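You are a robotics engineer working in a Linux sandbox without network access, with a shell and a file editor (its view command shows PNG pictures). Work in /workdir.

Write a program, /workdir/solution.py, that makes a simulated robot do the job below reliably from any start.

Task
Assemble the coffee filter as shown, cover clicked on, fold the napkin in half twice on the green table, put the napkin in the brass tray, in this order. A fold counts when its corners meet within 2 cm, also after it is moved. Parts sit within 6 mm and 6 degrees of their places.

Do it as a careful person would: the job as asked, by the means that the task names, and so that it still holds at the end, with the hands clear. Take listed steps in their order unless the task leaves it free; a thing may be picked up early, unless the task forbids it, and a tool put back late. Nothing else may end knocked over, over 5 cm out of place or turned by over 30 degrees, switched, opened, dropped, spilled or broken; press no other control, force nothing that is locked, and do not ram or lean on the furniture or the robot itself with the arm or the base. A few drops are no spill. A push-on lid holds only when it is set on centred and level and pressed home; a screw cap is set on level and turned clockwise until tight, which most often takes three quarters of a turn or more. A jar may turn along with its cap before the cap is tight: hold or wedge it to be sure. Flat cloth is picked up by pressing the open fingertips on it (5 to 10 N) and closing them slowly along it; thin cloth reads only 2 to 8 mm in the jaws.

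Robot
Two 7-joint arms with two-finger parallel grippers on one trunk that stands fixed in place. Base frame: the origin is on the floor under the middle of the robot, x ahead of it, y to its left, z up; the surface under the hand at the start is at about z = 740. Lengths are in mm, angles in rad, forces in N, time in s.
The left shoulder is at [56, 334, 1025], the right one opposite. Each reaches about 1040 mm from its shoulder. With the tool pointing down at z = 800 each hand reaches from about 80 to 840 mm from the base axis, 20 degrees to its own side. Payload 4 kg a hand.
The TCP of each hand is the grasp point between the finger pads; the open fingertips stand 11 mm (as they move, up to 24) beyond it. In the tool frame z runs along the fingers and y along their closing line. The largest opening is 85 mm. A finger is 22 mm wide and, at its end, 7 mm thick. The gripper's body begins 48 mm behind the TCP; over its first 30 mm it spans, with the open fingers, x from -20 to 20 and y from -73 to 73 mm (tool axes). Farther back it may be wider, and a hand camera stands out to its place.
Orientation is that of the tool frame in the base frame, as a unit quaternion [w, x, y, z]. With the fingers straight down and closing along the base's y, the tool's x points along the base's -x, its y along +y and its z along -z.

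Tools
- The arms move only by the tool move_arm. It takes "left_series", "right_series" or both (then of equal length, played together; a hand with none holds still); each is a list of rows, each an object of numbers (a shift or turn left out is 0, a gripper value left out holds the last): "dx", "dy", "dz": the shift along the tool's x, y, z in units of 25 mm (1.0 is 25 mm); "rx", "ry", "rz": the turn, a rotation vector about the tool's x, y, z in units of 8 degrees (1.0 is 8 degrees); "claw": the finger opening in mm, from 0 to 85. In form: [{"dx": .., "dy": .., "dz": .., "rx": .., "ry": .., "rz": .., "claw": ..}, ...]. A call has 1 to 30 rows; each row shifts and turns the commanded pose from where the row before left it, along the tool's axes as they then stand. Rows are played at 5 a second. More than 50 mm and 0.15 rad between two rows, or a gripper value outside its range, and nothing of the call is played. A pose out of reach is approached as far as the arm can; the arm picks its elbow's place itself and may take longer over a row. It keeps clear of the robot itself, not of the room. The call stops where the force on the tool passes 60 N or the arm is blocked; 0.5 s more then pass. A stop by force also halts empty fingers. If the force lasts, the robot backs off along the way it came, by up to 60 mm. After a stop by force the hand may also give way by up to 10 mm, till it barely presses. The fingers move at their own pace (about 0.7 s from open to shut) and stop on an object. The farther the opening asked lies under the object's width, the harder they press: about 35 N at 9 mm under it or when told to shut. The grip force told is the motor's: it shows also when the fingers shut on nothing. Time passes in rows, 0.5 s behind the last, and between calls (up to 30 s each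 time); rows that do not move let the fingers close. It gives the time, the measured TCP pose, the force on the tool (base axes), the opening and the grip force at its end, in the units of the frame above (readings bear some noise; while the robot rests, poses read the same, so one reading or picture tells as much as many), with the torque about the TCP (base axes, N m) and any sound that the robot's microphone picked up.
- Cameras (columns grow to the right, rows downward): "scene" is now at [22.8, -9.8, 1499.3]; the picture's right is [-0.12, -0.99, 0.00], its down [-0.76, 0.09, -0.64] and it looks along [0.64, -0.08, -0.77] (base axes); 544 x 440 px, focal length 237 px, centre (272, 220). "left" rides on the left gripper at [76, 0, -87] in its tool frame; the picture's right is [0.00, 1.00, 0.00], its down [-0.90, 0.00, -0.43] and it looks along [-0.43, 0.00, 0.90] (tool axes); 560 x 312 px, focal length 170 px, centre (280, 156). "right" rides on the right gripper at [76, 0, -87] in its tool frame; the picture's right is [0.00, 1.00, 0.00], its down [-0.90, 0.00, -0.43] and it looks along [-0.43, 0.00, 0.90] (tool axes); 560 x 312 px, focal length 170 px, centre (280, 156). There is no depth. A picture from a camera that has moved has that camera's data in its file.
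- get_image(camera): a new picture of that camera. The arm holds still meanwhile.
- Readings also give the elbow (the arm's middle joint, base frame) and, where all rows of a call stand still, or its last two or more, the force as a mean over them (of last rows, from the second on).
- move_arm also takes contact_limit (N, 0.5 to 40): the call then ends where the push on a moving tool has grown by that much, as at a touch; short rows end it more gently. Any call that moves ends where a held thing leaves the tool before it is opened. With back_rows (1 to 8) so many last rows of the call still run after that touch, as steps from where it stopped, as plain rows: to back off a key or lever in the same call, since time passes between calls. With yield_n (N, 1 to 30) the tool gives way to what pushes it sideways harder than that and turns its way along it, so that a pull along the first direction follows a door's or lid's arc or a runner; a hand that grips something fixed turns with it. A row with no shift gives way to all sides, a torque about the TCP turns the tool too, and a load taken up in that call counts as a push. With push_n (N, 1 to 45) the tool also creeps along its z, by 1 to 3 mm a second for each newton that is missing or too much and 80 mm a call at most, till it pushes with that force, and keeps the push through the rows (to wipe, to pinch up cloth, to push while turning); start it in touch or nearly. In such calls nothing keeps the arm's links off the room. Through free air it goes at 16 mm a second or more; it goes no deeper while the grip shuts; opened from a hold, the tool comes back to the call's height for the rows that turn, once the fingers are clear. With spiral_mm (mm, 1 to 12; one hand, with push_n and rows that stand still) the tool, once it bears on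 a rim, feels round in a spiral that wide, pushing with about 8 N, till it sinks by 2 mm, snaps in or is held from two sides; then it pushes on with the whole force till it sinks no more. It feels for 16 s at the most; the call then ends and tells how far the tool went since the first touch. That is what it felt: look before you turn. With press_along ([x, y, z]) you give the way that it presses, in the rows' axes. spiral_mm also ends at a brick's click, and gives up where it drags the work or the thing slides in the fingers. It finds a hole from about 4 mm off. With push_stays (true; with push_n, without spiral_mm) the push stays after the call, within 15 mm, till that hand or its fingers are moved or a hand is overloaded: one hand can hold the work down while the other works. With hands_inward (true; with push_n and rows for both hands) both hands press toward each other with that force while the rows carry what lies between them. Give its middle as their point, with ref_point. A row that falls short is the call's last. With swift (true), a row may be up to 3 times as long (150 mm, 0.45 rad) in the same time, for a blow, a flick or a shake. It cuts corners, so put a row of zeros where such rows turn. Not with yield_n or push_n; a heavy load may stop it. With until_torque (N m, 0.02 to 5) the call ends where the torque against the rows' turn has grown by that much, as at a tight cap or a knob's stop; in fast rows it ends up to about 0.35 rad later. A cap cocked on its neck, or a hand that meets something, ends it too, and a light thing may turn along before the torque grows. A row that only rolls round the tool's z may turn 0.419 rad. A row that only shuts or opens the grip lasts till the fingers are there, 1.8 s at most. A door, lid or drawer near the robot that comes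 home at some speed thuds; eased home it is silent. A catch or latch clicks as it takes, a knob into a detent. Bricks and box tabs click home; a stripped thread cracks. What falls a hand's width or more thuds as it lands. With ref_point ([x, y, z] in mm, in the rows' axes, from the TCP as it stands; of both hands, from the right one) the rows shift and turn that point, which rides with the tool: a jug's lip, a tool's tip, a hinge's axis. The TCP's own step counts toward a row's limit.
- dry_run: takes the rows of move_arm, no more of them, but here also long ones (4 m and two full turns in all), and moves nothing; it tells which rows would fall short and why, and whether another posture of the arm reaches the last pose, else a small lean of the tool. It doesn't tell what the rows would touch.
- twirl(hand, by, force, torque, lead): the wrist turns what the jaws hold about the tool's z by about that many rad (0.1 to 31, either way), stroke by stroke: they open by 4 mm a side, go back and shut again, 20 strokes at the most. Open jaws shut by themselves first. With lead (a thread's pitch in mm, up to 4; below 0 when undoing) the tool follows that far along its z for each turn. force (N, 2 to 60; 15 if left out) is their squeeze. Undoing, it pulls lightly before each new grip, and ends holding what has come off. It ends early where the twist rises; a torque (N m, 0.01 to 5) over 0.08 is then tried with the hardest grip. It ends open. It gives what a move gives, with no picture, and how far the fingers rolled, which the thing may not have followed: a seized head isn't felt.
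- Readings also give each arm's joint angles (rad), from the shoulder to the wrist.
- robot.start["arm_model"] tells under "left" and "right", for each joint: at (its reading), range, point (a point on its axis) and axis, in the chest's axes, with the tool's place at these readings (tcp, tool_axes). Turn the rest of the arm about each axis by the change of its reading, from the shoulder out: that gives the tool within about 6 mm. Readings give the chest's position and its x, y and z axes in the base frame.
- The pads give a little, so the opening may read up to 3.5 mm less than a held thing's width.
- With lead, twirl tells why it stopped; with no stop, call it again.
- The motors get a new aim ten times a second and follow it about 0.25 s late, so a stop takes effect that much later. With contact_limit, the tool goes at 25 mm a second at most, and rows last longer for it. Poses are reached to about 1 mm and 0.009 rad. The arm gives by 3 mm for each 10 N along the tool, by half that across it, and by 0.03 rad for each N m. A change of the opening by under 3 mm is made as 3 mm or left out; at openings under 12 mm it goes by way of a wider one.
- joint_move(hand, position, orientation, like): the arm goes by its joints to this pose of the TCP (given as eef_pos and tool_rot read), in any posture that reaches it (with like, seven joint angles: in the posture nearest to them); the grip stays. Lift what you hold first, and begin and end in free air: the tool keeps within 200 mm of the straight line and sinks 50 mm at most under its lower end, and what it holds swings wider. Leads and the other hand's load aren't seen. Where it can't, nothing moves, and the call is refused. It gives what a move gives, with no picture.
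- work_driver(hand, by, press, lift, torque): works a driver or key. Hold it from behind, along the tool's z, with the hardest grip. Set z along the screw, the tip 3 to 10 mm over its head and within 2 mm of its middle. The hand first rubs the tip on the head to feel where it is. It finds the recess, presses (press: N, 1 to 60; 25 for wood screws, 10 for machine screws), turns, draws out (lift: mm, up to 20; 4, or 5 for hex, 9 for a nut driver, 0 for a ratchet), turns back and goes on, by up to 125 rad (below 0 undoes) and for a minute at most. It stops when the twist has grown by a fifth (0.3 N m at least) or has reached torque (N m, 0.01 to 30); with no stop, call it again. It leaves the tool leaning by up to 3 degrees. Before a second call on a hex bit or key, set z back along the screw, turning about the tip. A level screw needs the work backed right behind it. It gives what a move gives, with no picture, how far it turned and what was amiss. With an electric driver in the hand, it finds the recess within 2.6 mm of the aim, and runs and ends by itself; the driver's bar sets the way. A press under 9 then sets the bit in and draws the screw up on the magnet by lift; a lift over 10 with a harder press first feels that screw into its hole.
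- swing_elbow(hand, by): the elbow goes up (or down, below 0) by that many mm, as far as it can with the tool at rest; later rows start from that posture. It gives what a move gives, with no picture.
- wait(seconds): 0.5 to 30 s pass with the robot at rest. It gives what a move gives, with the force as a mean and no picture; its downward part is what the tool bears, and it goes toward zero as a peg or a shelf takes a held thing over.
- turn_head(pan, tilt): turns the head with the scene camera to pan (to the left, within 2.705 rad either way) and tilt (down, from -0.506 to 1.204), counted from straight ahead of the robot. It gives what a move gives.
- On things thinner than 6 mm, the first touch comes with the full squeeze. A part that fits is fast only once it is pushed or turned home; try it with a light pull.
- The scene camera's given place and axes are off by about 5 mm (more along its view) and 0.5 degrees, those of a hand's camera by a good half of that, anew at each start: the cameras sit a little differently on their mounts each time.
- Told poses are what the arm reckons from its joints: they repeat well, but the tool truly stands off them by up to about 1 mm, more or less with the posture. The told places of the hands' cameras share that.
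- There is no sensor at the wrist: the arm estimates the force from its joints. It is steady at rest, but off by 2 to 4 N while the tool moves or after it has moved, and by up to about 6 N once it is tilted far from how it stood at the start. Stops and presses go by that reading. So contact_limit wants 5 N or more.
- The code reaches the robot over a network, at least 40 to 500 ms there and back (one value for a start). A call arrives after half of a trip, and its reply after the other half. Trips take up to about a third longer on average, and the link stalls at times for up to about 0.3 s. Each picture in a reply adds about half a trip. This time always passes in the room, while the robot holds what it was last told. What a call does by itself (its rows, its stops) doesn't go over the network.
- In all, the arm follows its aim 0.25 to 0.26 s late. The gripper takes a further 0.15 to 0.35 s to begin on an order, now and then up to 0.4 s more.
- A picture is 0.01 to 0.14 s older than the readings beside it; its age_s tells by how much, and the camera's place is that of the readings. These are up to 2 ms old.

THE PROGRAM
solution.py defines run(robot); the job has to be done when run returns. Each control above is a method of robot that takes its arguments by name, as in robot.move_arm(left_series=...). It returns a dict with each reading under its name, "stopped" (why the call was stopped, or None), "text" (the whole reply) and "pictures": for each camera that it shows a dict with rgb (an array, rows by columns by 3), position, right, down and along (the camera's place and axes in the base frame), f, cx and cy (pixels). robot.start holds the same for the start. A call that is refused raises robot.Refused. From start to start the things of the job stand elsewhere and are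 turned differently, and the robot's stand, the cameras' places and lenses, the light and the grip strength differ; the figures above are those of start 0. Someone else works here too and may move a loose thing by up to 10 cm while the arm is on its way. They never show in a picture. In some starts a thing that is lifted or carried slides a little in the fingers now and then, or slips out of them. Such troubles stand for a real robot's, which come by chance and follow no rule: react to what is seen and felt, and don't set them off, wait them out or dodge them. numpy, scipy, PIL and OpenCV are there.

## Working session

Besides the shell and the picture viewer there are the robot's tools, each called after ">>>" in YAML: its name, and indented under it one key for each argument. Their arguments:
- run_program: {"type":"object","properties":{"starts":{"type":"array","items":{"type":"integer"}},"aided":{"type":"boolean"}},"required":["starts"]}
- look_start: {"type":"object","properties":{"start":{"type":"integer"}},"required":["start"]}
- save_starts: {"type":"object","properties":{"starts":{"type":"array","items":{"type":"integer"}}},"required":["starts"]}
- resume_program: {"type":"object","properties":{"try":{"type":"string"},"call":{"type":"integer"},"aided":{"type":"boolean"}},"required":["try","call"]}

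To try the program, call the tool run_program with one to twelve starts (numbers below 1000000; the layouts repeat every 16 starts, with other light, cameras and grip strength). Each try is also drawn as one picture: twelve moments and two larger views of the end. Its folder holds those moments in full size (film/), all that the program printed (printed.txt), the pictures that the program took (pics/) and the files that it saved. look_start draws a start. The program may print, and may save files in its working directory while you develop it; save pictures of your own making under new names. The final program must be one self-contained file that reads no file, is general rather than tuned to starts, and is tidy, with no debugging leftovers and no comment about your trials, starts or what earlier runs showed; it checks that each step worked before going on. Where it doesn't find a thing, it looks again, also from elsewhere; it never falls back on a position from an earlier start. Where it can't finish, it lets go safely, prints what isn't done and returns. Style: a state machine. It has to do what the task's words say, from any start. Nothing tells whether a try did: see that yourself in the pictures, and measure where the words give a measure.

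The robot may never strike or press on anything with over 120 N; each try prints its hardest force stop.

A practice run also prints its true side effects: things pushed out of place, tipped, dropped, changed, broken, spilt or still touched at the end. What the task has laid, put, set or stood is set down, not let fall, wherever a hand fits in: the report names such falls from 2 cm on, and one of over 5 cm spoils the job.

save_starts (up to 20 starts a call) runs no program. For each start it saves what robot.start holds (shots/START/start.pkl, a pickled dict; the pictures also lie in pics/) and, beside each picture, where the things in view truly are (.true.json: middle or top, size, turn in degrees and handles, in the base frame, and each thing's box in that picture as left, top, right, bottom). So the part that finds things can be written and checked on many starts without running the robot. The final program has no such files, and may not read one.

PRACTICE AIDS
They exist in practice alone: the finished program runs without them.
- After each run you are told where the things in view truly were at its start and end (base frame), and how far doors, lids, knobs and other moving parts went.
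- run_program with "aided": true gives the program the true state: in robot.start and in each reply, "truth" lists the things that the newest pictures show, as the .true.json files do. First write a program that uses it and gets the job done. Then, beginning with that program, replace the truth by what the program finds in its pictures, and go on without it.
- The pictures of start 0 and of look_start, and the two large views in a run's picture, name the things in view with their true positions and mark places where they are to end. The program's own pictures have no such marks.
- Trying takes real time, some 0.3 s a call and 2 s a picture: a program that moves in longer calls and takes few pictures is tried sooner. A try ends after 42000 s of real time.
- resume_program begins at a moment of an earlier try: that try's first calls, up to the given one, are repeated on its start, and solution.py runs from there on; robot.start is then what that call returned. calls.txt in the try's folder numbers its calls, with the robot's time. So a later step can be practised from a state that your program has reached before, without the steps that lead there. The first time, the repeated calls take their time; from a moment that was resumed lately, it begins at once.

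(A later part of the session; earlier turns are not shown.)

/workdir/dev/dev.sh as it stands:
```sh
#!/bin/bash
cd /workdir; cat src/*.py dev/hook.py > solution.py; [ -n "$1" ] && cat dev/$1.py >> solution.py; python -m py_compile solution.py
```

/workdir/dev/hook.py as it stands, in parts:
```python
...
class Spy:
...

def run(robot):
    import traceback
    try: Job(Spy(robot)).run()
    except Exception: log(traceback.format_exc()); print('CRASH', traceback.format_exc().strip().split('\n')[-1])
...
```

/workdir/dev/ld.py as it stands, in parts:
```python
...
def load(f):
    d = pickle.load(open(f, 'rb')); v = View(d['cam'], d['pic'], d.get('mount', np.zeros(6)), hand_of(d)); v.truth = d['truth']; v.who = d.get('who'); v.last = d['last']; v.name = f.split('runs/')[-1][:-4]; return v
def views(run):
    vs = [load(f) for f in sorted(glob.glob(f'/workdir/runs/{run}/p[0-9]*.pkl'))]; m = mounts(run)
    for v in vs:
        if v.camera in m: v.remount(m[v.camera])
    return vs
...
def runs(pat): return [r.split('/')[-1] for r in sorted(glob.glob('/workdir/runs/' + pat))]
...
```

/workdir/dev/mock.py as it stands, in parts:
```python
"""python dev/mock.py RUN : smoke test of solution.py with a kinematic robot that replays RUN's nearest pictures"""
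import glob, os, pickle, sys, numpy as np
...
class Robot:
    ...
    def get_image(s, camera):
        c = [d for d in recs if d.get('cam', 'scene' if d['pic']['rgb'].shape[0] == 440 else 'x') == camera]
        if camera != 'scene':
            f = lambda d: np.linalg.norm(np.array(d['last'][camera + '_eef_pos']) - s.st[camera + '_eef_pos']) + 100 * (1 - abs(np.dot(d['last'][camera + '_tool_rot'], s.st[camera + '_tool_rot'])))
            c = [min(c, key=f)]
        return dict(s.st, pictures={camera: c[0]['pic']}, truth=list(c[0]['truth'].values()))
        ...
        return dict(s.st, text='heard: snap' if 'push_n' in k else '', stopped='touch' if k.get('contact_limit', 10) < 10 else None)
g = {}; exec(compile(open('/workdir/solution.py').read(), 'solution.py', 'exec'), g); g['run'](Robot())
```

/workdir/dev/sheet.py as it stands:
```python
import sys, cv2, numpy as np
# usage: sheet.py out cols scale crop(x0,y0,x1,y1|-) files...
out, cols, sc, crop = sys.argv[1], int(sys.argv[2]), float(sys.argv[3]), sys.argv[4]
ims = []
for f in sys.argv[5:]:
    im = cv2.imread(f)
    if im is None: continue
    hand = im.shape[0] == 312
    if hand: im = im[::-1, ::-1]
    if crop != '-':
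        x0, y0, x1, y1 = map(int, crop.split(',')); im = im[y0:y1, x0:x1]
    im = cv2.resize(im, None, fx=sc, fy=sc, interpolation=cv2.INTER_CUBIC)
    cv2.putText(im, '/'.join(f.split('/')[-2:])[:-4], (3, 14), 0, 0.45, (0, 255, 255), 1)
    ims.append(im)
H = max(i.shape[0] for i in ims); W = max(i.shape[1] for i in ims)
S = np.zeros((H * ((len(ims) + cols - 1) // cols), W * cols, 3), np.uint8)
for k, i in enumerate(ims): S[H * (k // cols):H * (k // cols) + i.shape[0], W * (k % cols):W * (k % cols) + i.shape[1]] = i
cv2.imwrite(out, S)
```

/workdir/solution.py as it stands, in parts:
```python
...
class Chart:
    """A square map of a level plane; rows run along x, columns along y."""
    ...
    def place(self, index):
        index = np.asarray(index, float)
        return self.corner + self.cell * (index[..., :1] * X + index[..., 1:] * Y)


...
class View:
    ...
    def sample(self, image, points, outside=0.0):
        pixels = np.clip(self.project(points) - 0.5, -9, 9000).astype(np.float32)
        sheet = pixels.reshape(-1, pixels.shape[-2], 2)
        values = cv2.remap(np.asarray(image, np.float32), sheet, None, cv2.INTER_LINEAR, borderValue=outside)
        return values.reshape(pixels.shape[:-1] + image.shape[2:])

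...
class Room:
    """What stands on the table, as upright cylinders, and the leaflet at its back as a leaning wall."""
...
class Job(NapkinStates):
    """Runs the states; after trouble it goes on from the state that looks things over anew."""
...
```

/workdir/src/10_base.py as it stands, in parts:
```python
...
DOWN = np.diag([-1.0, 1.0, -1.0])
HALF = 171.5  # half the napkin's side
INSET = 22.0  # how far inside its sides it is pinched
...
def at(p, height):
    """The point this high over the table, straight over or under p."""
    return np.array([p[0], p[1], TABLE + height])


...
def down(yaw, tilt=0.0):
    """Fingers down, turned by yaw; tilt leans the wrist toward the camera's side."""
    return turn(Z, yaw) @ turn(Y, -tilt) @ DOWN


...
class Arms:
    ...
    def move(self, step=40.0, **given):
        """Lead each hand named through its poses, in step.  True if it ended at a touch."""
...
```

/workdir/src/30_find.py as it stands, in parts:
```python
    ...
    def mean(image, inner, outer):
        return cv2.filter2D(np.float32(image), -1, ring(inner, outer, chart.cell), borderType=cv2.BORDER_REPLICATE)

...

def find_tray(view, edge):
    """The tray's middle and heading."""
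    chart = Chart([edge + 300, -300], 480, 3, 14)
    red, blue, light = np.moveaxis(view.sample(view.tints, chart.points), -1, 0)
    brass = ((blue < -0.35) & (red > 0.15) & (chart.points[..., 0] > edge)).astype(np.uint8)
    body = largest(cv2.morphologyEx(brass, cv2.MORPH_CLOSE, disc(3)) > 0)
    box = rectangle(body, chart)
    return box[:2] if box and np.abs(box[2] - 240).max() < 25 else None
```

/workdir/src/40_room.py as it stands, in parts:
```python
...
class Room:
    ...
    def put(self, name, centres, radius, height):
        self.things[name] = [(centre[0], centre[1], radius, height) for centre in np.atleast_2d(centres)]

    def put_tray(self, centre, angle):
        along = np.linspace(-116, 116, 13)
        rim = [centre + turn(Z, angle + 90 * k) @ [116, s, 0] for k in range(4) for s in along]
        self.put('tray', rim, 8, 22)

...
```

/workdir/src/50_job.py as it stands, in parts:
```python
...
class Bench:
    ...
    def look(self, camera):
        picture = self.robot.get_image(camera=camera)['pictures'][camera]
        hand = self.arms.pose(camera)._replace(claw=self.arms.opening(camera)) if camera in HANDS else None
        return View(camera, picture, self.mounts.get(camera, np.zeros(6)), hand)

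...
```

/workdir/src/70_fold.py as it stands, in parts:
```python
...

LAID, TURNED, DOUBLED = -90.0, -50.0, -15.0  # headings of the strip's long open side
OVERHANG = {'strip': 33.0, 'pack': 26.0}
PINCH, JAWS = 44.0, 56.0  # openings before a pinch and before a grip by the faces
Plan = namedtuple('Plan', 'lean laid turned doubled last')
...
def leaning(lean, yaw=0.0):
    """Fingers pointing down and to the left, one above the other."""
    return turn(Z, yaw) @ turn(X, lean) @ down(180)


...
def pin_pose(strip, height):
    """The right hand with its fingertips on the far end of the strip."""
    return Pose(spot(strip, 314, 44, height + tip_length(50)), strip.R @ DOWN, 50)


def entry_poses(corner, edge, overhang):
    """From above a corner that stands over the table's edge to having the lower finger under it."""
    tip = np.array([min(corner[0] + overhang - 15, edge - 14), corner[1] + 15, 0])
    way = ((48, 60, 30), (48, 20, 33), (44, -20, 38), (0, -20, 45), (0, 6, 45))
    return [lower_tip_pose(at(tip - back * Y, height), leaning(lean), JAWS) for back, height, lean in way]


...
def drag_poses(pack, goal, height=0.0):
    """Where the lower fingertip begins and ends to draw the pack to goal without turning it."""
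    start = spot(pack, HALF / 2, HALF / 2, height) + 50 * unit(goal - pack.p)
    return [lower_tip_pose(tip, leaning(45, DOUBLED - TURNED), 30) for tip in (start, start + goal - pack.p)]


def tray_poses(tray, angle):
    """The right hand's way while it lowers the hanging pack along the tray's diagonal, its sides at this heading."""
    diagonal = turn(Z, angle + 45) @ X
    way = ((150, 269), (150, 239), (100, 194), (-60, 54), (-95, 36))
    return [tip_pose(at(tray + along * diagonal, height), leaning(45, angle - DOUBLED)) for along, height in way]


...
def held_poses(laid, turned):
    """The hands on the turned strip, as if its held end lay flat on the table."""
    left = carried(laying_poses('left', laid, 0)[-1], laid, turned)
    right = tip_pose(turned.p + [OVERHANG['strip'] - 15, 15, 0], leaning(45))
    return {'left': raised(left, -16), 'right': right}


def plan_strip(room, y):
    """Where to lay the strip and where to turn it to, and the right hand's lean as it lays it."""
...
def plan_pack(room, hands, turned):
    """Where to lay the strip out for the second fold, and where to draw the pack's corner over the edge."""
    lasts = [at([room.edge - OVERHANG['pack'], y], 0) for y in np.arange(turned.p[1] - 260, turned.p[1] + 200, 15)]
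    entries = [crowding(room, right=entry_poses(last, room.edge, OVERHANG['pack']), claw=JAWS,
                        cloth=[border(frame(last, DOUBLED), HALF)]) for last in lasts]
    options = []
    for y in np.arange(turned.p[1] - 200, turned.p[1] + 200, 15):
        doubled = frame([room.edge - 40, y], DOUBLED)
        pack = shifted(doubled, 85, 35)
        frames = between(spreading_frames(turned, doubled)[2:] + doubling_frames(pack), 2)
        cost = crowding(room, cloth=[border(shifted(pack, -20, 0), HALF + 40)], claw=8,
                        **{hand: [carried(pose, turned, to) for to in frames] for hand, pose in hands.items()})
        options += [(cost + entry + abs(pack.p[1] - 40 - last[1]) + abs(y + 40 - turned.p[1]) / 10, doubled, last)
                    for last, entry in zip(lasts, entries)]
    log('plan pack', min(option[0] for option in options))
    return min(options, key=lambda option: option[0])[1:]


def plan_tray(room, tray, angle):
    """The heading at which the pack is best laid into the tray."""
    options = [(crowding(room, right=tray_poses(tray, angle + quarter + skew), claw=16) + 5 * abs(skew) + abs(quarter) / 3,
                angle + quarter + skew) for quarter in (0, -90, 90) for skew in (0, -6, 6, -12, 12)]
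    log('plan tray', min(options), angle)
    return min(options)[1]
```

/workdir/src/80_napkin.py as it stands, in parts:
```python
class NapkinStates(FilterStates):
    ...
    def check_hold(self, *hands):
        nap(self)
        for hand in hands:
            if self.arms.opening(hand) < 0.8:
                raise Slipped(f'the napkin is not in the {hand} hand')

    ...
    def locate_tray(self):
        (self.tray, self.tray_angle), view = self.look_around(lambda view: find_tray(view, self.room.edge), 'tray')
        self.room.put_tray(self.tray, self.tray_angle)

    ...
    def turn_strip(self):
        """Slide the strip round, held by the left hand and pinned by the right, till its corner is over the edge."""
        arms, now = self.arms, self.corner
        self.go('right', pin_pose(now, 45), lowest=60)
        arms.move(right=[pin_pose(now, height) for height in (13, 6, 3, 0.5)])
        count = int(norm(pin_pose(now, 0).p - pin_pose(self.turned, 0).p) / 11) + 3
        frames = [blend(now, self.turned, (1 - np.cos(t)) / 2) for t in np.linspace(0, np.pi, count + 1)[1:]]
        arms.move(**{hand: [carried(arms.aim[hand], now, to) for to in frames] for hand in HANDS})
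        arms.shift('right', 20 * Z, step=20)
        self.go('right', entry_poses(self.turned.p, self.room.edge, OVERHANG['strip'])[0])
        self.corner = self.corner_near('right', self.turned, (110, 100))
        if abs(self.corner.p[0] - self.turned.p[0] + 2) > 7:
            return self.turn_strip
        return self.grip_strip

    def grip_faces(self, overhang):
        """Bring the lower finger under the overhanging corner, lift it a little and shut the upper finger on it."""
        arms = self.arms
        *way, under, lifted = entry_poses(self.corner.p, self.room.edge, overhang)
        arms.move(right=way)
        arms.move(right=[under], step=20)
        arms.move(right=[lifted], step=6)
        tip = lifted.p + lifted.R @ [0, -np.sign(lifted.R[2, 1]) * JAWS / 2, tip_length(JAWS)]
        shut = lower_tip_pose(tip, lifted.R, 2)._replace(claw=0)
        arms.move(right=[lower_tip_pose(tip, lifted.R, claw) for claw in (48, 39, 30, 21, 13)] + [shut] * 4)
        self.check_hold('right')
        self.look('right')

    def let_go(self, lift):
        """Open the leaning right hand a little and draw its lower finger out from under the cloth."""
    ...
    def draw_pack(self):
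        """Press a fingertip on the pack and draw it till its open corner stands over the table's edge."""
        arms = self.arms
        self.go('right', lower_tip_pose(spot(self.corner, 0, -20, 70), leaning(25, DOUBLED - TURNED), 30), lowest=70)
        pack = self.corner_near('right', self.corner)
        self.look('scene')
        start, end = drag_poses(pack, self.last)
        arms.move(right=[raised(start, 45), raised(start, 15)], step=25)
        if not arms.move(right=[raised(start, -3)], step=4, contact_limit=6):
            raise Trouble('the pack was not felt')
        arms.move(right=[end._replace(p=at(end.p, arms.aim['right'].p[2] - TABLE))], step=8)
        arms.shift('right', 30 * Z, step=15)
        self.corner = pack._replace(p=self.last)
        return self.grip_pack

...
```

```bash
cd /workdir; python - <<'E'
s=open('dev/mock.py').read()
s=s.replace("g['run'](Robot())","""g['FilterStates'].seated = lambda *a: True
if not os.environ.get('REAL'):
    g['fit_corner'] = lambda o, c, *a, **k: c; g['pinch_point'] = lambda o, m, w: m + 150 * w
g['run'](Robot())""")
open('dev/mock.py','w').write(s)
E
python dev/mock.py 061_start9 2>&1 | tail -3; grep -E "NAP|PRINT|plan|Error|line" /tmp/mock/log.txt | cut -c1-110 | tail -32
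```

```text
plan pot (np.float64(92.0), 0, 270)
plan chamber (np.float64(92.0), 0, 270)
plan plunger (np.float64(91.77777777777777), 0, 260)
plan cover (np.float64(92.0), 0, 260)
NAP pinch_napkin:1178 pinch uv 5 145 | 4 -155 angle err 0.9
NAP pinch_napkin:1184 w [2, 2] 62 192 1 | 80 -150 1 | 421 -139 1 | 403 203 1 spread 488
plan strip 1.75
NAP lay_strip:1195 w [2, 2] 62 192 1 | 80 -150 1 | 421 -139 1 | 403 203 1 spread 488
NAP lay_strip:1203 w [2, 2] 62 192 1 | 80 -150 1 | 421 -139 1 | 403 203 1 spread 488
NAP lay_strip:1205 w [2, 2] 62 192 1 | 80 -150 1 | 421 -139 1 | 403 203 1 spread 488
NAP turn_strip:1221 in seen frame 18 108 1 | 292 -98 1 | 503 170 1 | 229 376 1 seen -33 137 ang -50 vs guess 0
NAP grip_faces:1236 w [2, 2] 62 192 1 | 80 -150 1 | 421 -139 1 | 403 203 1 spread 488
plan pack 2.307785086403129
NAP double_strip:1262 w [2, 2] 62 192 1 | 80 -150 1 | 421 -139 1 | 403 203 1 spread 488
NAP double_strip:1263 in seen frame 8 74 1 | 142 -241 1 | 459 -114 1 | 325 201 1 seen 28 125 ang -20 vs guess 
NAP double_strip:1264 w [2, 2] 62 192 1 | 80 -150 1 | 421 -139 1 | 403 203 1 spread 488
NAP double_strip:1265 in seen frame -2 74 1 | 132 -241 1 | 449 -114 1 | 315 201 1 seen 38 121 ang -20 vs guess
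NAP double_strip:1266 w [2, 2] 62 192 1 | 80 -150 1 | 421 -139 1 | 403 203 1 spread 488
NAP double_strip:1267 in seen frame -7 74 1 | 127 -241 1 | 444 -114 1 | 310 201 1 seen 42 120 ang -20 vs guess
NAP double_strip:1268 w [2, 2] 62 192 1 | 80 -150 1 | 421 -139 1 | 403 203 1 spread 488
NAP draw_pack:1280 in seen frame -7 74 1 | 127 -241 1 | 444 -114 1 | 310 201 1 seen 42 120 ang -20 vs guess 0 
NAP grip_pack:1294 in seen frame 41 143 1 | 175 -172 1 | 492 -45 1 | 358 270 1 seen -26 72 ang -20 vs guess No
NAP grip_faces:1236 w [85.0, 2] 62 192 1 | 80 -150 1 | 421 -139 1 | 403 203 1 spread 488
NAP carry_pack:1305 w [85.0, 2] 62 192 1 | 80 -150 1 | 421 -139 1 | 403 203 1 spread 488
plan tray (np.float64(74.43894876858465), 0.0) 0.0
NAP carry_pack:1308 w [85.0, 2] 62 192 1 | 80 -150 1 | 421 -139 1 | 403 203 1 spread 488
NAP carry_pack:1310 w [85.0, 2] 62 192 1 | 80 -150 1 | 421 -139 1 | 403 203 1 spread 488
NAP END -97 484 1 | -74 143 1 | 267 160 1 | 243 501 1 spread 488 top 2.0
```

>>> run_program:
  starts: [9,12,3]
  aided: true

```text
start 9: the program ran to its end; ended at 263 s after 153 calls; force stops 0; side effects: none; picture: runs/062_start9/film.png
truly, at the start (base frame, mm): drip saucer middle [650.0, 302.0, 746.0], turned 10.0 degrees; filter pot middle [634.0, 467.0, 770.0], turned 102.0 degrees; coffee chamber middle [385.0, 354.0, 773.0], turned 152.0 degrees; plunger middle [542.0, 271.0, 756.0], turned -29.0 degrees; filter cover middle [418.0, 506.0, 752.0], turned -131.0 degrees; napkin middle [555.0, 23.0, 740.0], its own corners [[371.0, 192.0, 741.0], [389.0, -150.0, 741.0], [730.0, -139.0, 741.0], [712.0, 203.0, 741.0]], 100% lying open; green table top [662.0, 50.0, 740.0], turned -90.0 degrees; tray top [460.0, -294.0, 744.0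], turned -91.0 degrees; brass tray middle [460.0, -294.0, 751.0], turned -91.0 degrees; leaflet middle [832.0, 348.0, 873.0], turned -89.0 degrees
truly, at the end (base frame, mm): drip saucer middle [650.0, 302.0, 746.0], turned 10.0 degrees; filter pot middle [653.0, 303.0, 773.0], turned 106.0 degrees; coffee chamber middle [653.0, 303.0, 828.0], turned 156.0 degrees; filter cover middle [653.0, 303.0, 865.0], turned -126.0 degrees; napkin middle [392.0, 132.0, 745.0], its own corners [[298.0, 73.0, 742.0], [297.0, 88.0, 740.0], [284.0, 77.0, 739.0], [294.0, 82.0, 741.0]], 28% lying open; green table top [662.0, 50.0, 740.0], turned -90.0 degrees; brass tray middle [460.0, -294.0, 751.0], turned -91.0 degrees
grip_pack: the tray was not found

start 12: the program ran to its end; ended at 186 s after 122 calls; force stops 0; side effects: cf napkin is still touched; picture: runs/062_start12/film.png
truly, at the start (base frame, mm): drip saucer middle [544.0, 401.0, 746.0], turned 121.0 degrees; filter pot middle [539.0, 513.0, 770.0], turned 11.0 degrees; coffee chamber middle [558.0, 288.0, 773.0], turned -69.0 degrees; plunger middle [417.0, 409.0, 756.0], turned 37.0 degrees; filter cover middle [317.0, 372.0, 752.0], turned -67.0 degrees; napkin middle [442.0, 27.0, 740.0], its own corners [[278.0, 216.0, 741.0], [257.0, -127.0, 741.0], [598.0, -154.0, 741.0], [619.0, 189.0, 741.0]], 100% lying open; green table top [562.0, 50.0, 740.0], turned -90.0 degrees; tray top [434.0, -329.0, 744.0], turned -89.0 degrees
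truly, at the end (base frame, mm): drip saucer middle [544.0, 401.0, 746.0], turned 121.0 degrees; coffee chamber middle [546.0, 401.0, 828.0], turned -69.0 degrees; napkin middle [330.0, 47.0, 743.0], its own corners [[188.0, 162.0, 717.0], [352.0, -132.0, 742.0], [365.0, -137.0, 741.0], [187.0, 149.0, 717.0]], 51% lying open; leaflet middle [750.0, 254.0, 873.0], turned -84.0 degrees
grip_strip: the napkin is not in the right hand

start 3: the program ran to its end; ended at 276 s after 185 calls; force stops 0; side effects: none; picture: runs/062_start3/film.png
truly, at the start (base frame, mm): drip saucer middle [575.0, 332.0, 746.0], turned 73.0 degrees; filter pot middle [495.0, 528.0, 770.0], turned -80.0 degrees; coffee chamber middle [699.0, 471.0, 773.0], turned -148.0 degrees; plunger middle [458.0, 310.0, 756.0], turned 103.0 degrees; filter cover middle [742.0, 297.0, 752.0], turned -177.0 degrees; napkin middle [619.0, 38.0, 740.0], its own corners [[452.0, 224.0, 741.0], [437.0, -120.0, 741.0], [778.0, -141.0, 741.0], [793.0, 202.0, 741.0]], 100% lying open; green table top [762.0, 50.0, 740.0], turned -90.0 degrees; tray top [597.0, -323.0, 744.0], turned -61.0 degrees
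truly, at the end (base frame, mm): drip saucer middle [575.0, 332.0, 746.0], turned 73.0 degrees; filter pot middle [576.0, 334.0, 773.0], turned -80.0 degrees; coffee chamber middle [577.0, 334.0, 828.0], turned -147.0 degrees; filter cover middle [577.0, 334.0, 865.0], turned -177.0 degrees; napkin middle [487.0, -14.0, 744.0], its own corners [[392.0, -76.0, 742.0], [394.0, -72.0, 739.0], [384.0, -67.0, 737.0], [386.0, -64.0, 739.0]], 28% lying open; green table top [762.0, 50.0, 740.0], turned -90.0 degrees; brass tray middle [597.0, -323.0, 751.0], turned -61.0 degrees
fetch_part: the plunger is not where it was
stack_part: the cover has slid in the fingers
grip_pack: the tray was not found
```

```bash
cd /workdir; for s in 9 12 3; do echo == $s; grep -E "NAP|^cloth|plan (strip|pack|tray)" runs/062_start$s/log.txt | cut -c5-170; done
```

```text
== 9
h [554.48522949  21.68637085 740.        ] 1.8125526905059814 [359.70596313 351.52020264]
pinch_napkin:1178 pinch uv -1 143 | 3 -156 angle err 1.7
pinch_napkin:1184 w [2.0, 4.4] 84 195 1 | 100 -149 1 | 400 -142 1 | 382 202 1 spread 461
 strip 1.75
lay_strip:1195 w [2.0, 2.0] 95 200 1 | 105 -144 1 | 387 -141 1 | 371 203 1 spread 448
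lay_strip:1203 w [2.0, 2.0] -37 215 -35 | -33 -128 -40 | -30 -139 -38 | -12 203 -34 spread 354
lay_strip:1205 w [2.0, 2.0] -1 214 2 | -4 -130 2 | -1 -139 1 | 3 205 1 spread 353
turn_strip:1221 in seen frame -1 -1 -13 | 340 20 2 | 349 23 1 | 7 3 -10 seen -35 136 ang -54 vs guess -2 -1 spread 350
grip_faces:1236 w [2.0, 1.7] -10 132 28 | 173 -124 2 | 180 -129 1 | -12 135 23 spread 327
 pack 2.307785086403129
double_strip:1262 w [2.0, 1.7] 215 49 136 | 33 146 1 | 19 138 1 | 211 52 132 spread 254
double_strip:1263 in seen frame 219 3 136 | 14 17 1 | 4 4 1 | 216 4 132 seen 14 136 ang -24 vs guess -18 6 spread 254
double_strip:1264 w [2.0, 1.7] 133 120 138 | 54 135 1 | 43 124 1 | 130 122 133 spread 163
double_strip:1265 in seen frame 94 19 137 | 14 15 1 | 6 1 1 | 91 20 133 seen 37 124 ang -14 vs guess 16 -1 spread 163
double_strip:1266 w [2.0, 1.7] 90 126 71 | 54 135 1 | 42 124 1 | 86 129 67 spread 84
double_strip:1267 in seen frame 51 14 71 | 14 16 1 | 4 3 1 | 46 16 67 seen 38 122 ang -11 vs guess -4 -2 spread 84
double_strip:1268 w [2.0, 1.7] 50 135 29 | 37 140 1 | 25 129 1 | 47 138 25 spread 38
draw_pack:1280 in seen frame 16 2 4 | 11 17 1 | 2 4 1 | 9 11 2 seen 23 126 ang -13 vs guess -15 0 spread 16
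grip_pack:1294 in seen frame 14 5 2 | 9 20 0 | -1 6 -1 | 8 13 1 seen -26 71 ang -13 vs guess None spread 17
== 12
h [442.79083252  27.09315491 740.        ] -4.3708038330078125 [356.86987305 350.27767944]
pinch_napkin:1178 pinch uv -1 142 | 4 -154 angle err 1.8
pinch_napkin:1184 w [2.8, 2.0] 89 215 1 | 68 -128 1 | 366 -153 1 | 386 190 1 spread 460
 strip 0.25000000000000144
lay_strip:1195 w [2.0, 2.0] 103 215 1 | 81 -128 1 | 354 -152 1 | 373 191 1 spread 444
lay_strip:1203 w [2.0, 2.0] -30 203 -35 | -30 -140 -37 | -28 -148 -35 | -24 194 -33 spread 351
lay_strip:1205 w [2.0, 2.0] 0 202 1 | 0 -142 2 | 2 -148 1 | 5 193 1 spread 350
turn_strip:1221 in seen frame -1 -4 -13 | 340 27 2 | 346 29 1 | 5 2 -10 seen -35 137 ang -59 vs guess -11 6 spread 348
grip_faces:1236 w [2.0, 0.0] -24 162 -23 | 140 -132 2 | 153 -137 1 | -25 149 -23 spread 348
== 3
h [619.27020264  36.19796753 740.        ] -3.5987701416015625 [360.1060791  351.87075806]
pinch_napkin:1178 pinch uv -1 142 | 4 -156 angle err 1.8
pinch_napkin:1184 w [2.3, 2.3] 66 224 1 | 49 -119 1 | 349 -140 1 | 362 204 1 spread 461
 strip 120.25
lay_strip:1195 w [2.3, 2.1] 79 225 1 | 61 -119 1 | 333 -139 1 | 347 204 1 spread 443
lay_strip:1203 w [2.3, 2.1] -40 213 -37 | -29 -130 -38 | -28 -140 -36 | -23 202 -37 spread 353
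lay_strip:1205 w [2.3, 2.1] 3 213 2 | 1 -131 2 | 3 -138 1 | 7 204 1 spread 351
turn_strip:1221 in seen frame -1 -2 -11 | 341 17 2 | 348 20 1 | 6 3 -10 seen -35 136 ang -53 vs guess -3 0 spread 349
grip_faces:1236 w [2.1, 1.6] -15 134 25 | 172 -122 2 | 178 -126 1 | -16 139 19 spread 328
 pack 16.599987603735308
double_strip:1262 w [2.1, 1.6] 209 -103 134 | 34 -2 1 | 25 5 1 | 206 -99 128 spread 251
double_strip:1263 in seen frame 214 -9 133 | 13 5 1 | 2 7 1 | 209 -7 127 seen 20 0 ang -26 vs guess -16 22 spread 250
double_strip:1264 w [2.1, 1.6] 133 -17 134 | 67 -17 1 | 56 -13 1 | 130 -13 128 spread 153
double_strip:1265 in seen frame 82 20 134 | 18 1 1 | 6 2 1 | 78 23 128 seen 49 -13 ang -16 vs guess 22 1 spread 153
double_strip:1266 w [2.1, 1.6] 94 -12 69 | 67 -17 1 | 56 -13 1 | 91 -8 63 spread 77
double_strip:1267 in seen frame 41 12 69 | 16 3 1 | 4 5 1 | 38 16 63 seen 51 -17 ang -10 vs guess -2 -3 spread 77
double_strip:1268 w [2.1, 1.6] 58 -6 26 | 56 -13 1 | 45 -8 1 | 55 -1 20 spread 28
draw_pack:1280 in seen frame 13 1 6 | 12 6 1 | 1 8 1 | 4 11 2 seen 41 -16 ang -12 vs guess -10 -1 spread 15
grip_pack:1294 in seen frame 7 5 2 | 8 9 -1 | -2 12 -3 | -1 15 -1 seen -26 -79 ang -12 vs guess None spread 13
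```

```bash
cd /workdir; grep -A14 "turn_strip:1221 in seen" runs/062_start12/log.txt | cut -c1-200; grep -B9 "turn_strip:1221 in seen" runs/062_start12/log.txt | cut -c1-160;  ls runs/062_start12/film runs/062_start12/p1[12]*.png; python dev/sheet.py /tmp/s.png 2 1.1 - $(ls runs/062_start12/p1[12]*.png | tail -1) $(ls runs/062_start12/film/* | tail -3)
```

```text
NAP turn_strip:1221 in seen frame -1 -4 -13 | 340 27 2 | 346 29 1 | 5 2 -10 seen -35 137 ang -59 vs guess -11 6 spread 348
#119 move_arm 181.2 grip_faces:1230 grip_strip:1253  r [193.8, 118.1, 753.8] F[-1.3, 1.7, 0.7] w56.0 g0.1
#120 move_arm 182.4 grip_faces:1231 grip_strip:1253  r [194.3, 158.0, 754.4] F[-1.8, 1.5, 0.9] w56.0 g0.1
#121 move_arm 184.0 grip_faces:1232 grip_strip:1253  r [193.6, 157.8, 781.3] F[-1.4, 2.3, 1.0] w56.0 g0.1
#122 move_arm 186.4 grip_faces:1235 grip_strip:1253  r [193.6, 135.9, 765.3] F[-1.5, 2.3, 2.2] w0.0 g23.7
NAP grip_faces:1236 w [2.0, 0.0] -24 162 -23 | 140 -132 2 | 153 -137 1 | -25 149 -23 spread 348
PRINT grip_strip: the napkin is not in the right hand
#110 move_arm 164.6 lay_strip:1207 run:1324  r [402.9, -127.8, 811.3] F[0.4, 1.0, -1.4] w20.0 g0.1
#111 move_arm 166.6 go:685 turn_strip:1214  r [259.7, -114.9, 807.8] F[-0.1, 1.0, -1.8] w50.0 g0.0
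#112 move_arm 168.0 turn_strip:1215 run:1324  r [259.3, -114.4, 763.5] F[1.3, 1.2, 0.2] w50.0 g0.1
#113 move_arm 172.0 turn_strip:1218 run:1324  l [312.4, 198.2, 784.0] F[-0.8, -0.7, -0.1] w2.0 g31.1 r [414.4, -86.6, 763.0] F[0.1, -0.5, 0.8] w50.0 g0.0
#114 move_arm 172.8 turn_strip:1219 run:1324  r [413.0, -86.7, 782.7] F[-0.5, 1.6, -1.6] w50.0 g0.1
#115 move_arm 173.9 go:684 turn_strip:1220  r [414.2, -86.8, 845.7] F[-0.9, 1.0, -1.4] w50.0 g0.0
#116 move_arm 178.4 go:685 turn_strip:1220  r [196.4, 106.7, 845.8] F[-1.2, 2.0, 0.6] w56.0 g0.0
#117 move_arm 179.2 go:687 turn_strip:1220  r [196.2, 106.7, 831.9] F[-0.7, 1.4, 1.4] w56.0 g0.1
#118 PIC right corner_near:1146 turn_strip:1221
NAP turn_strip:1221 in seen frame -1 -4 -13 | 340 27 2 | 346 29 1 | 5 2 -10 seen -35 137 ang -59 vs guess -11 6 spread 348
runs/062_start12/p118.png

runs/062_start12/film:
00_0s.png
01_20s.png
02_32s.png
03_50s.png
04_70s.png
05_81s.png
06_99s.png
07_111s.png
08_132s.png
09_142s.png
10_162s.png
11_186s.png
```

View /tmp/s.png

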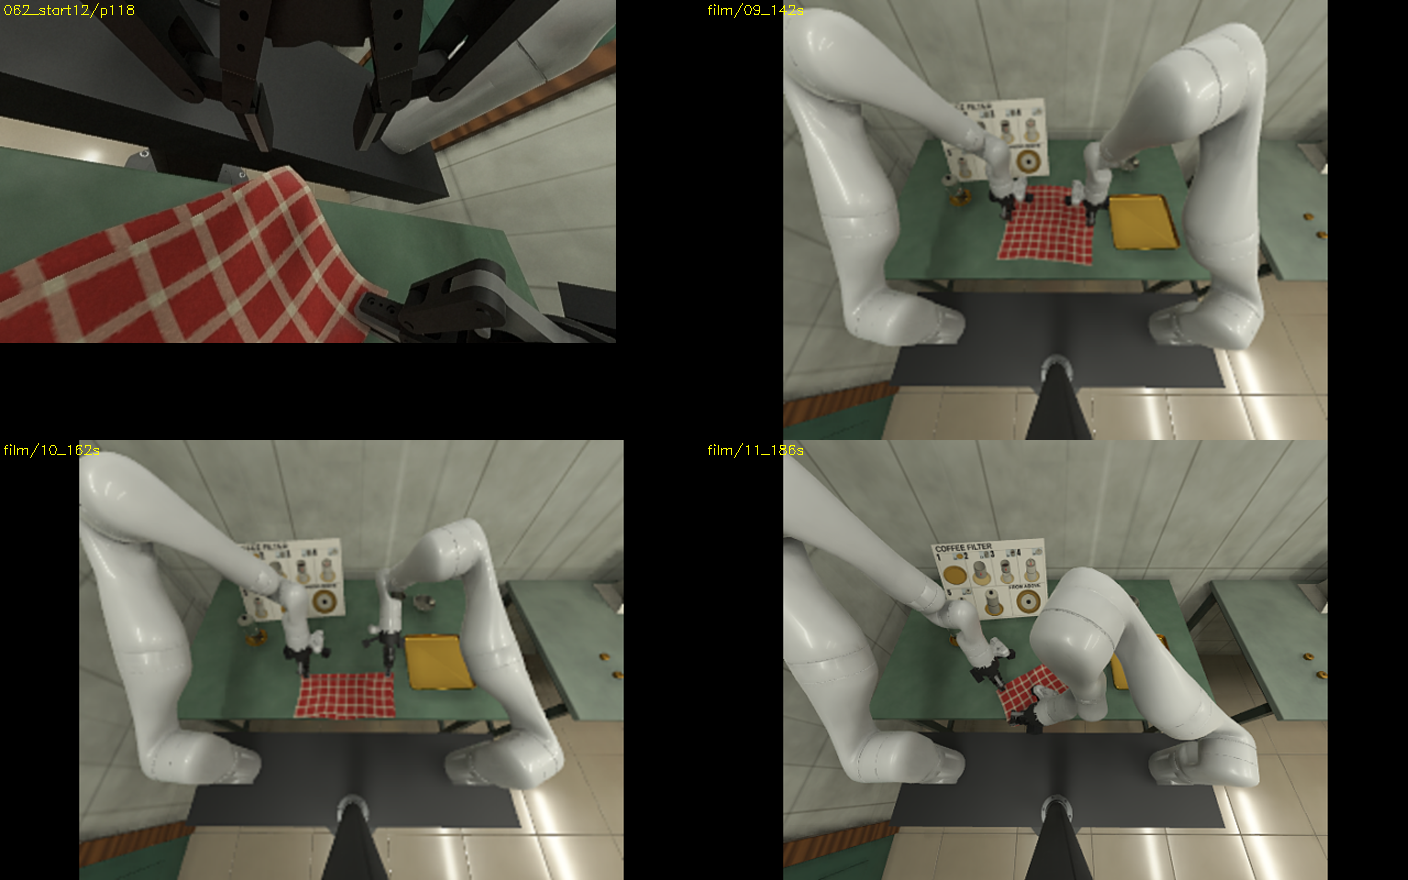

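```bash
cd /workdir; python - <<'E'
s=open('src/80_napkin.py').read()
s=s.replace("- 89.1","- 90.9")
s=s.replace("""        arms.move(right=[pin_pose(now, height) for height in (13, 6, 3, 0.5)])
""","""        arms.move(right=[pin_pose(now, height) for height in (13, 6, 3)])
        arms.move(right=[arms.aim['right']] * 3, push_n=7)
""")
open('src/80_napkin.py','w').write(s)
s=open('src/70_fold.py').read()
s=s.replace("-90.0, -50.0, -15.0","-90.0, -30.0, -15.0").replace("{'strip': 33.0, 'pack': 26.0}","{'strip': 28.0, 'pack': 28.0}")
s=s.replace("strip.R @ DOWN, 50)","strip.R @ down(-25), 50)")
s=s.replace("leaning(45, DOUBLED - TURNED), 30) for tip","leaning(45, 20), 30) for tip")
s=s.replace("way = ((48, 60, 30), (48, 20, 33), (44, -20, 38), (0, -20, 45), (0, 6, 45))","way = ((48, 60, 30), (48, 20, 33), (44, -24, 38), (0, -24, 41), (0, 6, 45))")
s=s.replace("PINCH, JAWS = 44.0, 56.0","PINCH, JAWS = 44.0, 60.0")
open('src/70_fold.py','w').write(s)
s=open('src/80_napkin.py').read()
s=s.replace("(48, 39, 30, 21, 13)","(50, 40, 31, 22, 13)")
open('src/80_napkin.py','w').write(s)

s=open('src/30_find.py').read()
a=s.index("def find_tray(view, edge):")
s=s[:a]+'''def find_tray(view, edge):
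    """Middle and heading of the square that covers the most brass and the least table; a part of it may be hidden."""
    chart = Chart([edge + 250, -330], 400, 2, 14)
    red, blue, _ = np.moveaxis(view.sample(view.tints, chart.points, 0.2), -1, 0)
    brass = (blue < -0.35) & (red > 0.15) & (chart.points[..., 0] > edge)
    evidence = np.float32(brass) - ((np.abs(red) < 0.1) & (blue > -0.2))
    middle, size = (len(evidence) - 1) / 2, int(TRAY / chart.cell) + 1
    options = []
    for angle in np.arange(-45, 45, 1.5):
        back = cv2.getRotationMatrix2D((middle, middle), angle, 1)
        score = cv2.blur(cv2.warpAffine(evidence, back, evidence.shape, flags=cv2.WARP_INVERSE_MAP), (size, size))
        row, column = np.argwhere(score > score.max() - 0.002).mean(0)
        options.append((score.max(), angle, *(back @ [column, row, 1])[::-1]))
    share, angle, *index = max(options)
    log('tray share', share)
    return (at(chart.place(index), 0), angle) if share > 0.3 else None
'''
open('src/30_find.py','w').write(s)
s=open('src/10_base.py').read()
s=s.replace("HALF = 171.5","TRAY = 240.0  # the tray's side\nHALF = 171.5")
open('src/10_base.py','w').write(s)

s=open('dev/hook.py').read()
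a=s.index("def run(robot):")
s=s[:a]+'''RESUME = None
def dump(job, name):
    d = {k: v for k, v in job.__dict__.items() if k not in ('robot', 'arms', 'room') and not callable(v)}
    with np.printoptions(precision=6, suppress=True, threshold=9999):
        open(f'state_{job.robot.n:03d}_{name}.txt', 'w').write(repr(dict(name=name, d=d, aim=job.arms.aim, room=job.room and job.room.__dict__)))
def run(robot):
    import traceback, functools
    job = Job(Spy(robot))
    def wrap(cls, f):
        @functools.wraps(f)
        def g(self): dump(self, f.__name__); return f(self)
        setattr(cls, f.__name__, g)
    if not hasattr(Job, 'wrapped'):
        Job.wrapped = True
        for n in 'find_napkin pinch_napkin lay_strip turn_strip grip_strip double_strip draw_pack grip_pack carry_pack'.split():
            if hasattr(NapkinStates, n): wrap(NapkinStates, getattr(NapkinStates, n))
    if RESUME:
        r = eval(RESUME, dict(globals(), array=np.array, float32=np.float32)); job.__dict__.update(r['d']); job.arms.aim = r['aim']
        job.room = Room(0); job.room.__dict__.update(r['room']); job.survey = getattr(job, r['name']); job.robot.get_image(camera='scene')
        exec(globals().get('AFTER', ''), globals(), dict(job=job))
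    try: job.run()
    except Exception: log(traceback.format_exc()); print('CRASH', traceback.format_exc().strip().split('\\n')[-1])
_print = builtins.print
def print(*a): _print(*a); log('PRINT', *a)
'''
open('dev/hook.py','w').write(s)
open('dev/res.sh','w').write('''#!/bin/bash
# dev/res.sh RUN STATE [python code run with job] : builds solution.py to resume at that state; prints the call number
cd /workdir; dev/dev.sh; f=$(ls runs/$1/state_*_$2.txt | head -1); python - "$f" "$3" <<'P'
import sys
open('solution.py', 'a').write('\\nRESUME = %r\\nAFTER = %r\\n' % (open(sys.argv[1]).read(), sys.argv[2])); print(sys.argv[1])
P
''')
E
chmod +x dev/res.sh
cat > /tmp/t.py <<'E'
exec(open('/workdir/dev/ld.py').read())
log=lambda *a: print(np.round(a[1],2),end=' ')
for r in runs('06[12]_*')[3:]:
  for v in views(r):
    if v.camera!='scene' or 'brass tray' not in v.truth: continue
    T=v.truth; e=T['green table']['top'][0]-352.5; t=T['brass tray']; t0=time.time(); f=find_tray(v,e)
    print(v.name[4:], f and (np.round(f[0][:2]-t['centre'][:2],1), round(float(f[1]-t['yaw']+45)%90-45,1)),end=' | ')
print(time.time()-t0)
E
python /tmp/t.py
```

```text
0.99 start12/p003 (array([2.4, 2.4]), 0.5) | 0.97 start13/p004 (array([3.5, 4.3]), 1.5) | 0.98 start14/p003 (array([1.8, 2. ]), 0.5) | 0.98 start15/p003 (array([ 1. , -0.4]), 1.0) | 0.99 start4/p003 (array([-1.4,  0.9]), -0.5) | 0.98 start8/p003 (array([ 2.1, -0.9]), 0.0) | 0.99 start9/p003 (array([-0.5, -1. ]), 1.0) | 0.99 start12/p003 (array([3. , 1.6]), 0.5) | 0.99 start12/p097 (array([3.4, 1.9]), 0.5) | 0.99 start12/p099 (array([3.4, 1.9]), 0.5) | 0.99 start3/p003 (array([ 3.9, -1.6]), 1.0) | 0.99 start3/p127 (array([ 3.9, -1.6]), 1.0) | 0.99 start3/p129 (array([ 3.9, -1.6]), 1.0) | 0.99 start3/p156 (array([ 4.2, -2.1]), 1.0)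 | 0.99 start3/p158 (array([ 3.4, -0.7]), 1.0) | 0.97 start3/p160 (array([3.8, 0.5]), -0.5) | 0.99 start3/p170 (array([ 3.6, -1. ]), 1.0) | 0.41 start3/p179 (array([ 2.7, -1.6]), 1.0) | 0.4 start3/p181 (array([ 2.7, -1.6]), 1.0) | 0.42 start3/p183 (array([ 4.5, -3.5]), 1.0) | 0.39 start3/p185 (array([ 0.9, -1.2]), 1.0) | 0.99 start9/p003 (array([-0.5, -2. ]), 1.0) | 0.99 start9/p095 (array([-0.5, -2. ]), 1.0) | 0.99 start9/p097 (array([-0.5, -2. ]), 1.0) | 0.87 start9/p124 (array([-1.5,  0.7]), 1.0) | 0.75 start9/p126 (array([-0.5,  1. ]), 1.0) | 0.57 start9/p128 (array([0.5, 1. ]), 1.0) | 0.38 start9/p138 (array([-4.5,  1. ]), 1.0) | 0.32 start9/p147 (array([-4.5,  2. ]), 1.0) | 0.14 start9/p149 None | 0.34 start9/p151 (array([-4.5,  1. ]), 1.0) | 0.12 start9/p153 None | 0.13602113723754883
```

```bash
cd /workdir; python - <<'E'
s=open('src/80_napkin.py').read()
s=s.replace("""        self.look('right')
        self.locate_tray()
        self.grip_faces""","""        self.look('right')
        self.grip_faces""")
s=s.replace("""        self.check_hold('right')
        way = tray_poses(""","""        self.check_hold('right')
        self.locate_tray()
        way = tray_poses(""")
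s=s.replace("leaning(25, DOUBLED - TURNED), 30)","leaning(25, 20), 30)")
open('src/80_napkin.py','w').write(s)
E
cat > /tmp/plan.py <<'E'
exec(open('/workdir/dev/ld.py').read())
log=lambda *a: print(np.round(a[1]),end=' ')
for s in range(16):
    r=(runs(f'061_start{s}') or runs(f'060_start{s}') or runs(f'058_start{s}'))[0]
    T=load(sorted(glob.glob(f'/workdir/runs/{r}/p[0-9]*.pkl'))[-1]).truth; e=T['green table']['top'][0]-352.5
    room=Room(e); c=T['drip saucer']['centre']; room.put('s',c,45,12); room.put('st',c,30,138)
    t=T['brass tray']; ang=(t['yaw']+45)%90-45; room.put_tray(at(t['centre'],0),ang)
    t0=time.time(); print(s,e,end=': ')
    lean,laid,turned=plan_strip(room,T['napkin']['centre'][1]); doubled,last=plan_pack(room,held_poses(laid,turned),turned); a=plan_tray(room,at(t['centre'],0),ang)
    print('| nap',T['napkin']['centre'][1],'lean',lean,'yc',laid.p[1]-174,'yR',turned.p[1],'yR2',doubled.p[1],'last',last[1],'tray',a-ang)
E
cp /tmp/plan.py dev/plan.py; python dev/plan.py; dev/dev.sh; python dev/mock.py 062_start9 2>&1 | tail -3; tail -1 /tmp/mock/log.txt | cut -c1-100
```

```text
0 360.5: 6.0 6.0 [104. -67.] | nap -95.0 lean 45 yc -155.0 yR -55.0 yR2 -135.0 last -165.0 tray -90.0
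1 260.5: 3.0 8.0 [229.  -8.] | nap -62.0 lean 45 yc -32.0 yR 68.0 yR2 93.0 last 63.0 tray -12.0
2 209.5: 0.0 23.0 [74. -7.] | nap 22.0 lean 45 yc 22.0 yR 122.0 yR2 297.0 last 267.0 tray 0.0
3 409.5: 122.0 6.0 [104. -61.] | nap 38.0 lean 30 yc 23.0 yR 123.0 yR2 43.0 last 13.0 tray -90.0
4 359.5: 0.0 2.0 [211. -88.] | nap -9.0 lean 45 yc -9.0 yR 91.0 yR2 56.0 last 26.0 tray -90.0
5 410.5: 81.0 2.0 [104. -76.] | nap -12.0 lean 35 yc -27.0 yR 73.0 yR2 38.0 last 8.0 tray -90.0
6 209.5: 4.0 10.0 [74. -8.] | nap 67.0 lean 45 yc 22.0 yR 122.0 yR2 132.0 last 102.0 tray 0.0
7 259.5: 58.0 9.0 [148.  -2.] | nap 80.0 lean 45 yc 66.0 yR 135.0 yR2 85.0 last 55.0 tray 0.0
8 309.5: 0.0 2.0 [ 74. -24.] | nap 89.0 lean 45 yc 89.0 yR 189.0 yR2 154.0 last 124.0 tray 0.0
9 309.5: 0.0 2.0 [74. -1.] | nap 23.0 lean 45 yc 23.0 yR 123.0 yR2 88.0 last 58.0 tray 0.0
10 359.5: 40.0 3.0 [ 78. -22.] | nap 74.0 lean 40 yc 74.0 yR 174.0 yR2 124.0 last 94.0 tray 0.0
11 309.5: 34.0 61.0 [ 74. -15.] | nap -63.0 lean 45 yc -47.0 yR 22.0 yR2 -43.0 last -13.0 tray 0.0
12 209.5: 0.0 7.0 [74.  1.] | nap 27.0 lean 45 yc 27.0 yR 127.0 yR2 137.0 last 107.0 tray 0.0
13 360.5: 58.0 3.0 [ 104. -120.] | nap -51.0 lean 45 yc -95.0 yR -26.0 yR2 -76.0 last -106.0 tray -90.0
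14 359.5: 41.0 2.0 [ 104. -104.] | nap 88.0 lean 40 yc 73.0 yR 173.0 yR2 138.0 last 108.0 tray -90.0
15 359.5: 41.0 2.0 [ 74. -10.] | nap 79.0 lean 40 yc 64.0 yR 164.0 yR2 129.0 last 99.0 tray 0.0
NAP END -97 484 1 | -74 143 1 | 267 160 1 | 243 501 1 spread 488 top 2.0
```

```bash
cd /workdir; python - <<'E'
s=open('src/70_fold.py').read()
s=s.replace("""    for y in np.arange(turned.p[1] - 200, turned.p[1] + 200, 15):
        doubled""","""    for y in np.arange(turned.p[1] - 200, turned.p[1] + 50, 15):
        doubled""")
open('src/70_fold.py','w').write(s)
E
python dev/plan.py | sed -n '2,3p;7p;13p'; dev/dev.sh
```

```text
1 260.5: 3.0 8.0 [229.  -8.] | nap -62.0 lean 45 yc -32.0 yR 68.0 yR2 93.0 last 63.0 tray -12.0
2 209.5: 0.0 60.0 [74. -7.] | nap 22.0 lean 45 yc 22.0 yR 122.0 yR2 72.0 last 102.0 tray 0.0
6 209.5: 4.0 10.0 [74. -8.] | nap 67.0 lean 45 yc 22.0 yR 122.0 yR2 132.0 last 102.0 tray 0.0
12 209.5: 0.0 7.0 [74.  1.] | nap 27.0 lean 45 yc 27.0 yR 127.0 yR2 137.0 last 107.0 tray 0.0
```

>>> run_program:
  starts: [12,1,4]
  aided: true

```text
start 12: the program ran to its end; ended at 288 s after 181 calls; force stops 0; side effects: none; picture: runs/063_start12/film.png
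truly, at the start (base frame, mm): drip saucer middle [544.0, 401.0, 746.0], turned 121.0 degrees; filter pot middle [539.0, 513.0, 770.0], turned 11.0 degrees; coffee chamber middle [558.0, 288.0, 773.0], turned -69.0 degrees; plunger middle [417.0, 409.0, 756.0], turned 37.0 degrees; filter cover middle [317.0, 372.0, 752.0], turned -67.0 degrees; napkin middle [442.0, 27.0, 740.0], its own corners [[278.0, 216.0, 741.0], [257.0, -127.0, 741.0], [598.0, -154.0, 741.0], [619.0, 189.0, 741.0]], 100% lying open; green table top [562.0, 50.0, 740.0], turned -90.0 degrees; tray top [434.0, -329.0, 744.0], turned -89.0 degrees
truly, at the end (base frame, mm): drip saucer middle [544.0, 401.0, 746.0], turned 121.0 degrees; filter pot middle [546.0, 402.0, 773.0], turned 11.0 degrees; coffee chamber middle [545.0, 401.0, 828.0], turned -69.0 degrees; filter cover middle [545.0, 401.0, 865.0], turned -67.0 degrees; napkin middle [458.0, -324.0, 756.0], its own corners [[355.0, -415.0, 745.0], [438.0, -368.0, 745.0], [360.0, -394.0, 745.0], [359.0, -404.0, 745.0]], 24% lying open; green table top [562.0, 50.0, 740.0], turned -90.0 degrees; tray top [434.0, -329.0, 744.0], turned -89.0 degrees; brass tray middle [434.0, -329.0, 751.0], turned -89.0 degrees; cooling bowl middle [720.0, -320.0, 759.0], turned 90.0 degrees
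stack_part: the cover has slid in the fingers

start 1: the program ran to its end; ended at 276 s after 158 calls; force stops 0; side effects: cf napkin is still touched; picture: runs/063_start1/film.png
truly, at the start (base frame, mm): drip saucer middle [499.0, 452.0, 746.0], turned -81.0 degrees; filter pot middle [516.0, 212.0, 770.0], turned 29.0 degrees; coffee chamber middle [422.0, 184.0, 773.0], turned 107.0 degrees; plunger middle [626.0, 241.0, 756.0], turned 11.0 degrees; filter cover middle [482.0, 338.0, 752.0], turned -74.0 degrees; napkin middle [467.0, -62.0, 740.0], its own corners [[297.0, 121.0, 741.0], [287.0, -222.0, 741.0], [628.0, -239.0, 741.0], [638.0, 104.0, 741.0]], 100% lying open; green table top [613.0, -50.0, 740.0], turned -90.0 degrees; tray top [539.0, -443.0, 744.0], turned -86.0 degrees; leaflet middle [793.0, 295.0, 873.0], turned -96.0 degrees
truly, at the end (base frame, mm): drip saucer middle [499.0, 452.0, 746.0], turned -81.0 degrees; filter pot middle [500.0, 452.0, 773.0], turned 29.0 degrees; coffee chamber middle [500.0, 452.0, 828.0], turned 107.0 degrees; filter cover middle [500.0, 452.0, 865.0], turned -74.0 degrees; napkin middle [378.0, 114.0, 853.0], its own corners [[360.0, 108.0, 1023.0], [283.0, 19.0, 751.0], [265.0, 49.0, 741.0], [371.0, 110.0, 1020.0]], 17% lying open; green table top [613.0, -50.0, 740.0], turned -90.0 degrees
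carry_pack: the tray was not found

start 4: the program ran to its end; ended at 309 s after 177 calls; force stops 0; side effects: cf napkin is still touched; picture: runs/063_start4/film.png
truly, at the start (base frame, mm): drip saucer middle [728.0, 240.0, 746.0], turned 15.0 degrees; filter pot middle [697.0, 350.0, 770.0], turned 158.0 degrees; coffee chamber middle [605.0, 407.0, 773.0], turned -55.0 degrees; plunger middle [426.0, 239.0, 756.0], turned 177.0 degrees; filter cover middle [528.0, 292.0, 752.0], turned -119.0 degrees; napkin middle [609.0, -9.0, 740.0], its own corners [[456.0, 189.0, 741.0], [415.0, -152.0, 741.0], [754.0, -199.0, 741.0], [794.0, 141.0, 741.0]], 100% lying open; green table top [712.0, 0.0, 740.0], turned -90.0 degrees; tray top [607.0, -335.0, 744.0], turned -88.0 degrees; brass tray middle [607.0, -335.0, 751.0], turned -88.0 degrees; leaflet middle [914.0, 213.0, 873.0], turned -94.0 degrees; coffee beaker middle [880.0, -250.0, 775.0], turned 90.0 degrees
truly, at the end (base frame, mm): drip saucer middle [728.0, 240.0, 746.0], turned 15.0 degrees; filter pot middle [729.0, 239.0, 773.0], turned 176.0 degrees; coffee chamber middle [729.0, 239.0, 828.0], turned -55.0 degrees; filter cover middle [729.0, 239.0, 865.0], turned -134.0 degrees; napkin middle [440.0, -10.0, 743.0], its own corners [[361.0, 170.0, 742.0], [356.0, -174.0, 742.0], [359.0, -181.0, 741.0], [366.0, 163.0, 741.0]], 52% lying open; green table top [712.0, 0.0, 740.0], turned -90.0 degrees; tray top [607.0, -335.0, 744.0], turned -88.0 degrees; brass tray middle [607.0, -335.0, 751.0], turned -88.0 degrees; coffee beaker middle [880.0, -250.0, 775.0], turned 90.0 degrees; cooling bowl middle [870.0, -370.0, 759.0], turned 90.0 degrees; leaflet middle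 [914.0, 213.0, 873.0], turned -94.0 degrees
fetch_part: the pot is not in the fingers
stack_part: the cover has slid in the fingers
stack_part: the cover has slid in the fingers
stack_part: it slipped from the fingers
lay_strip: a pose is out of reach
```

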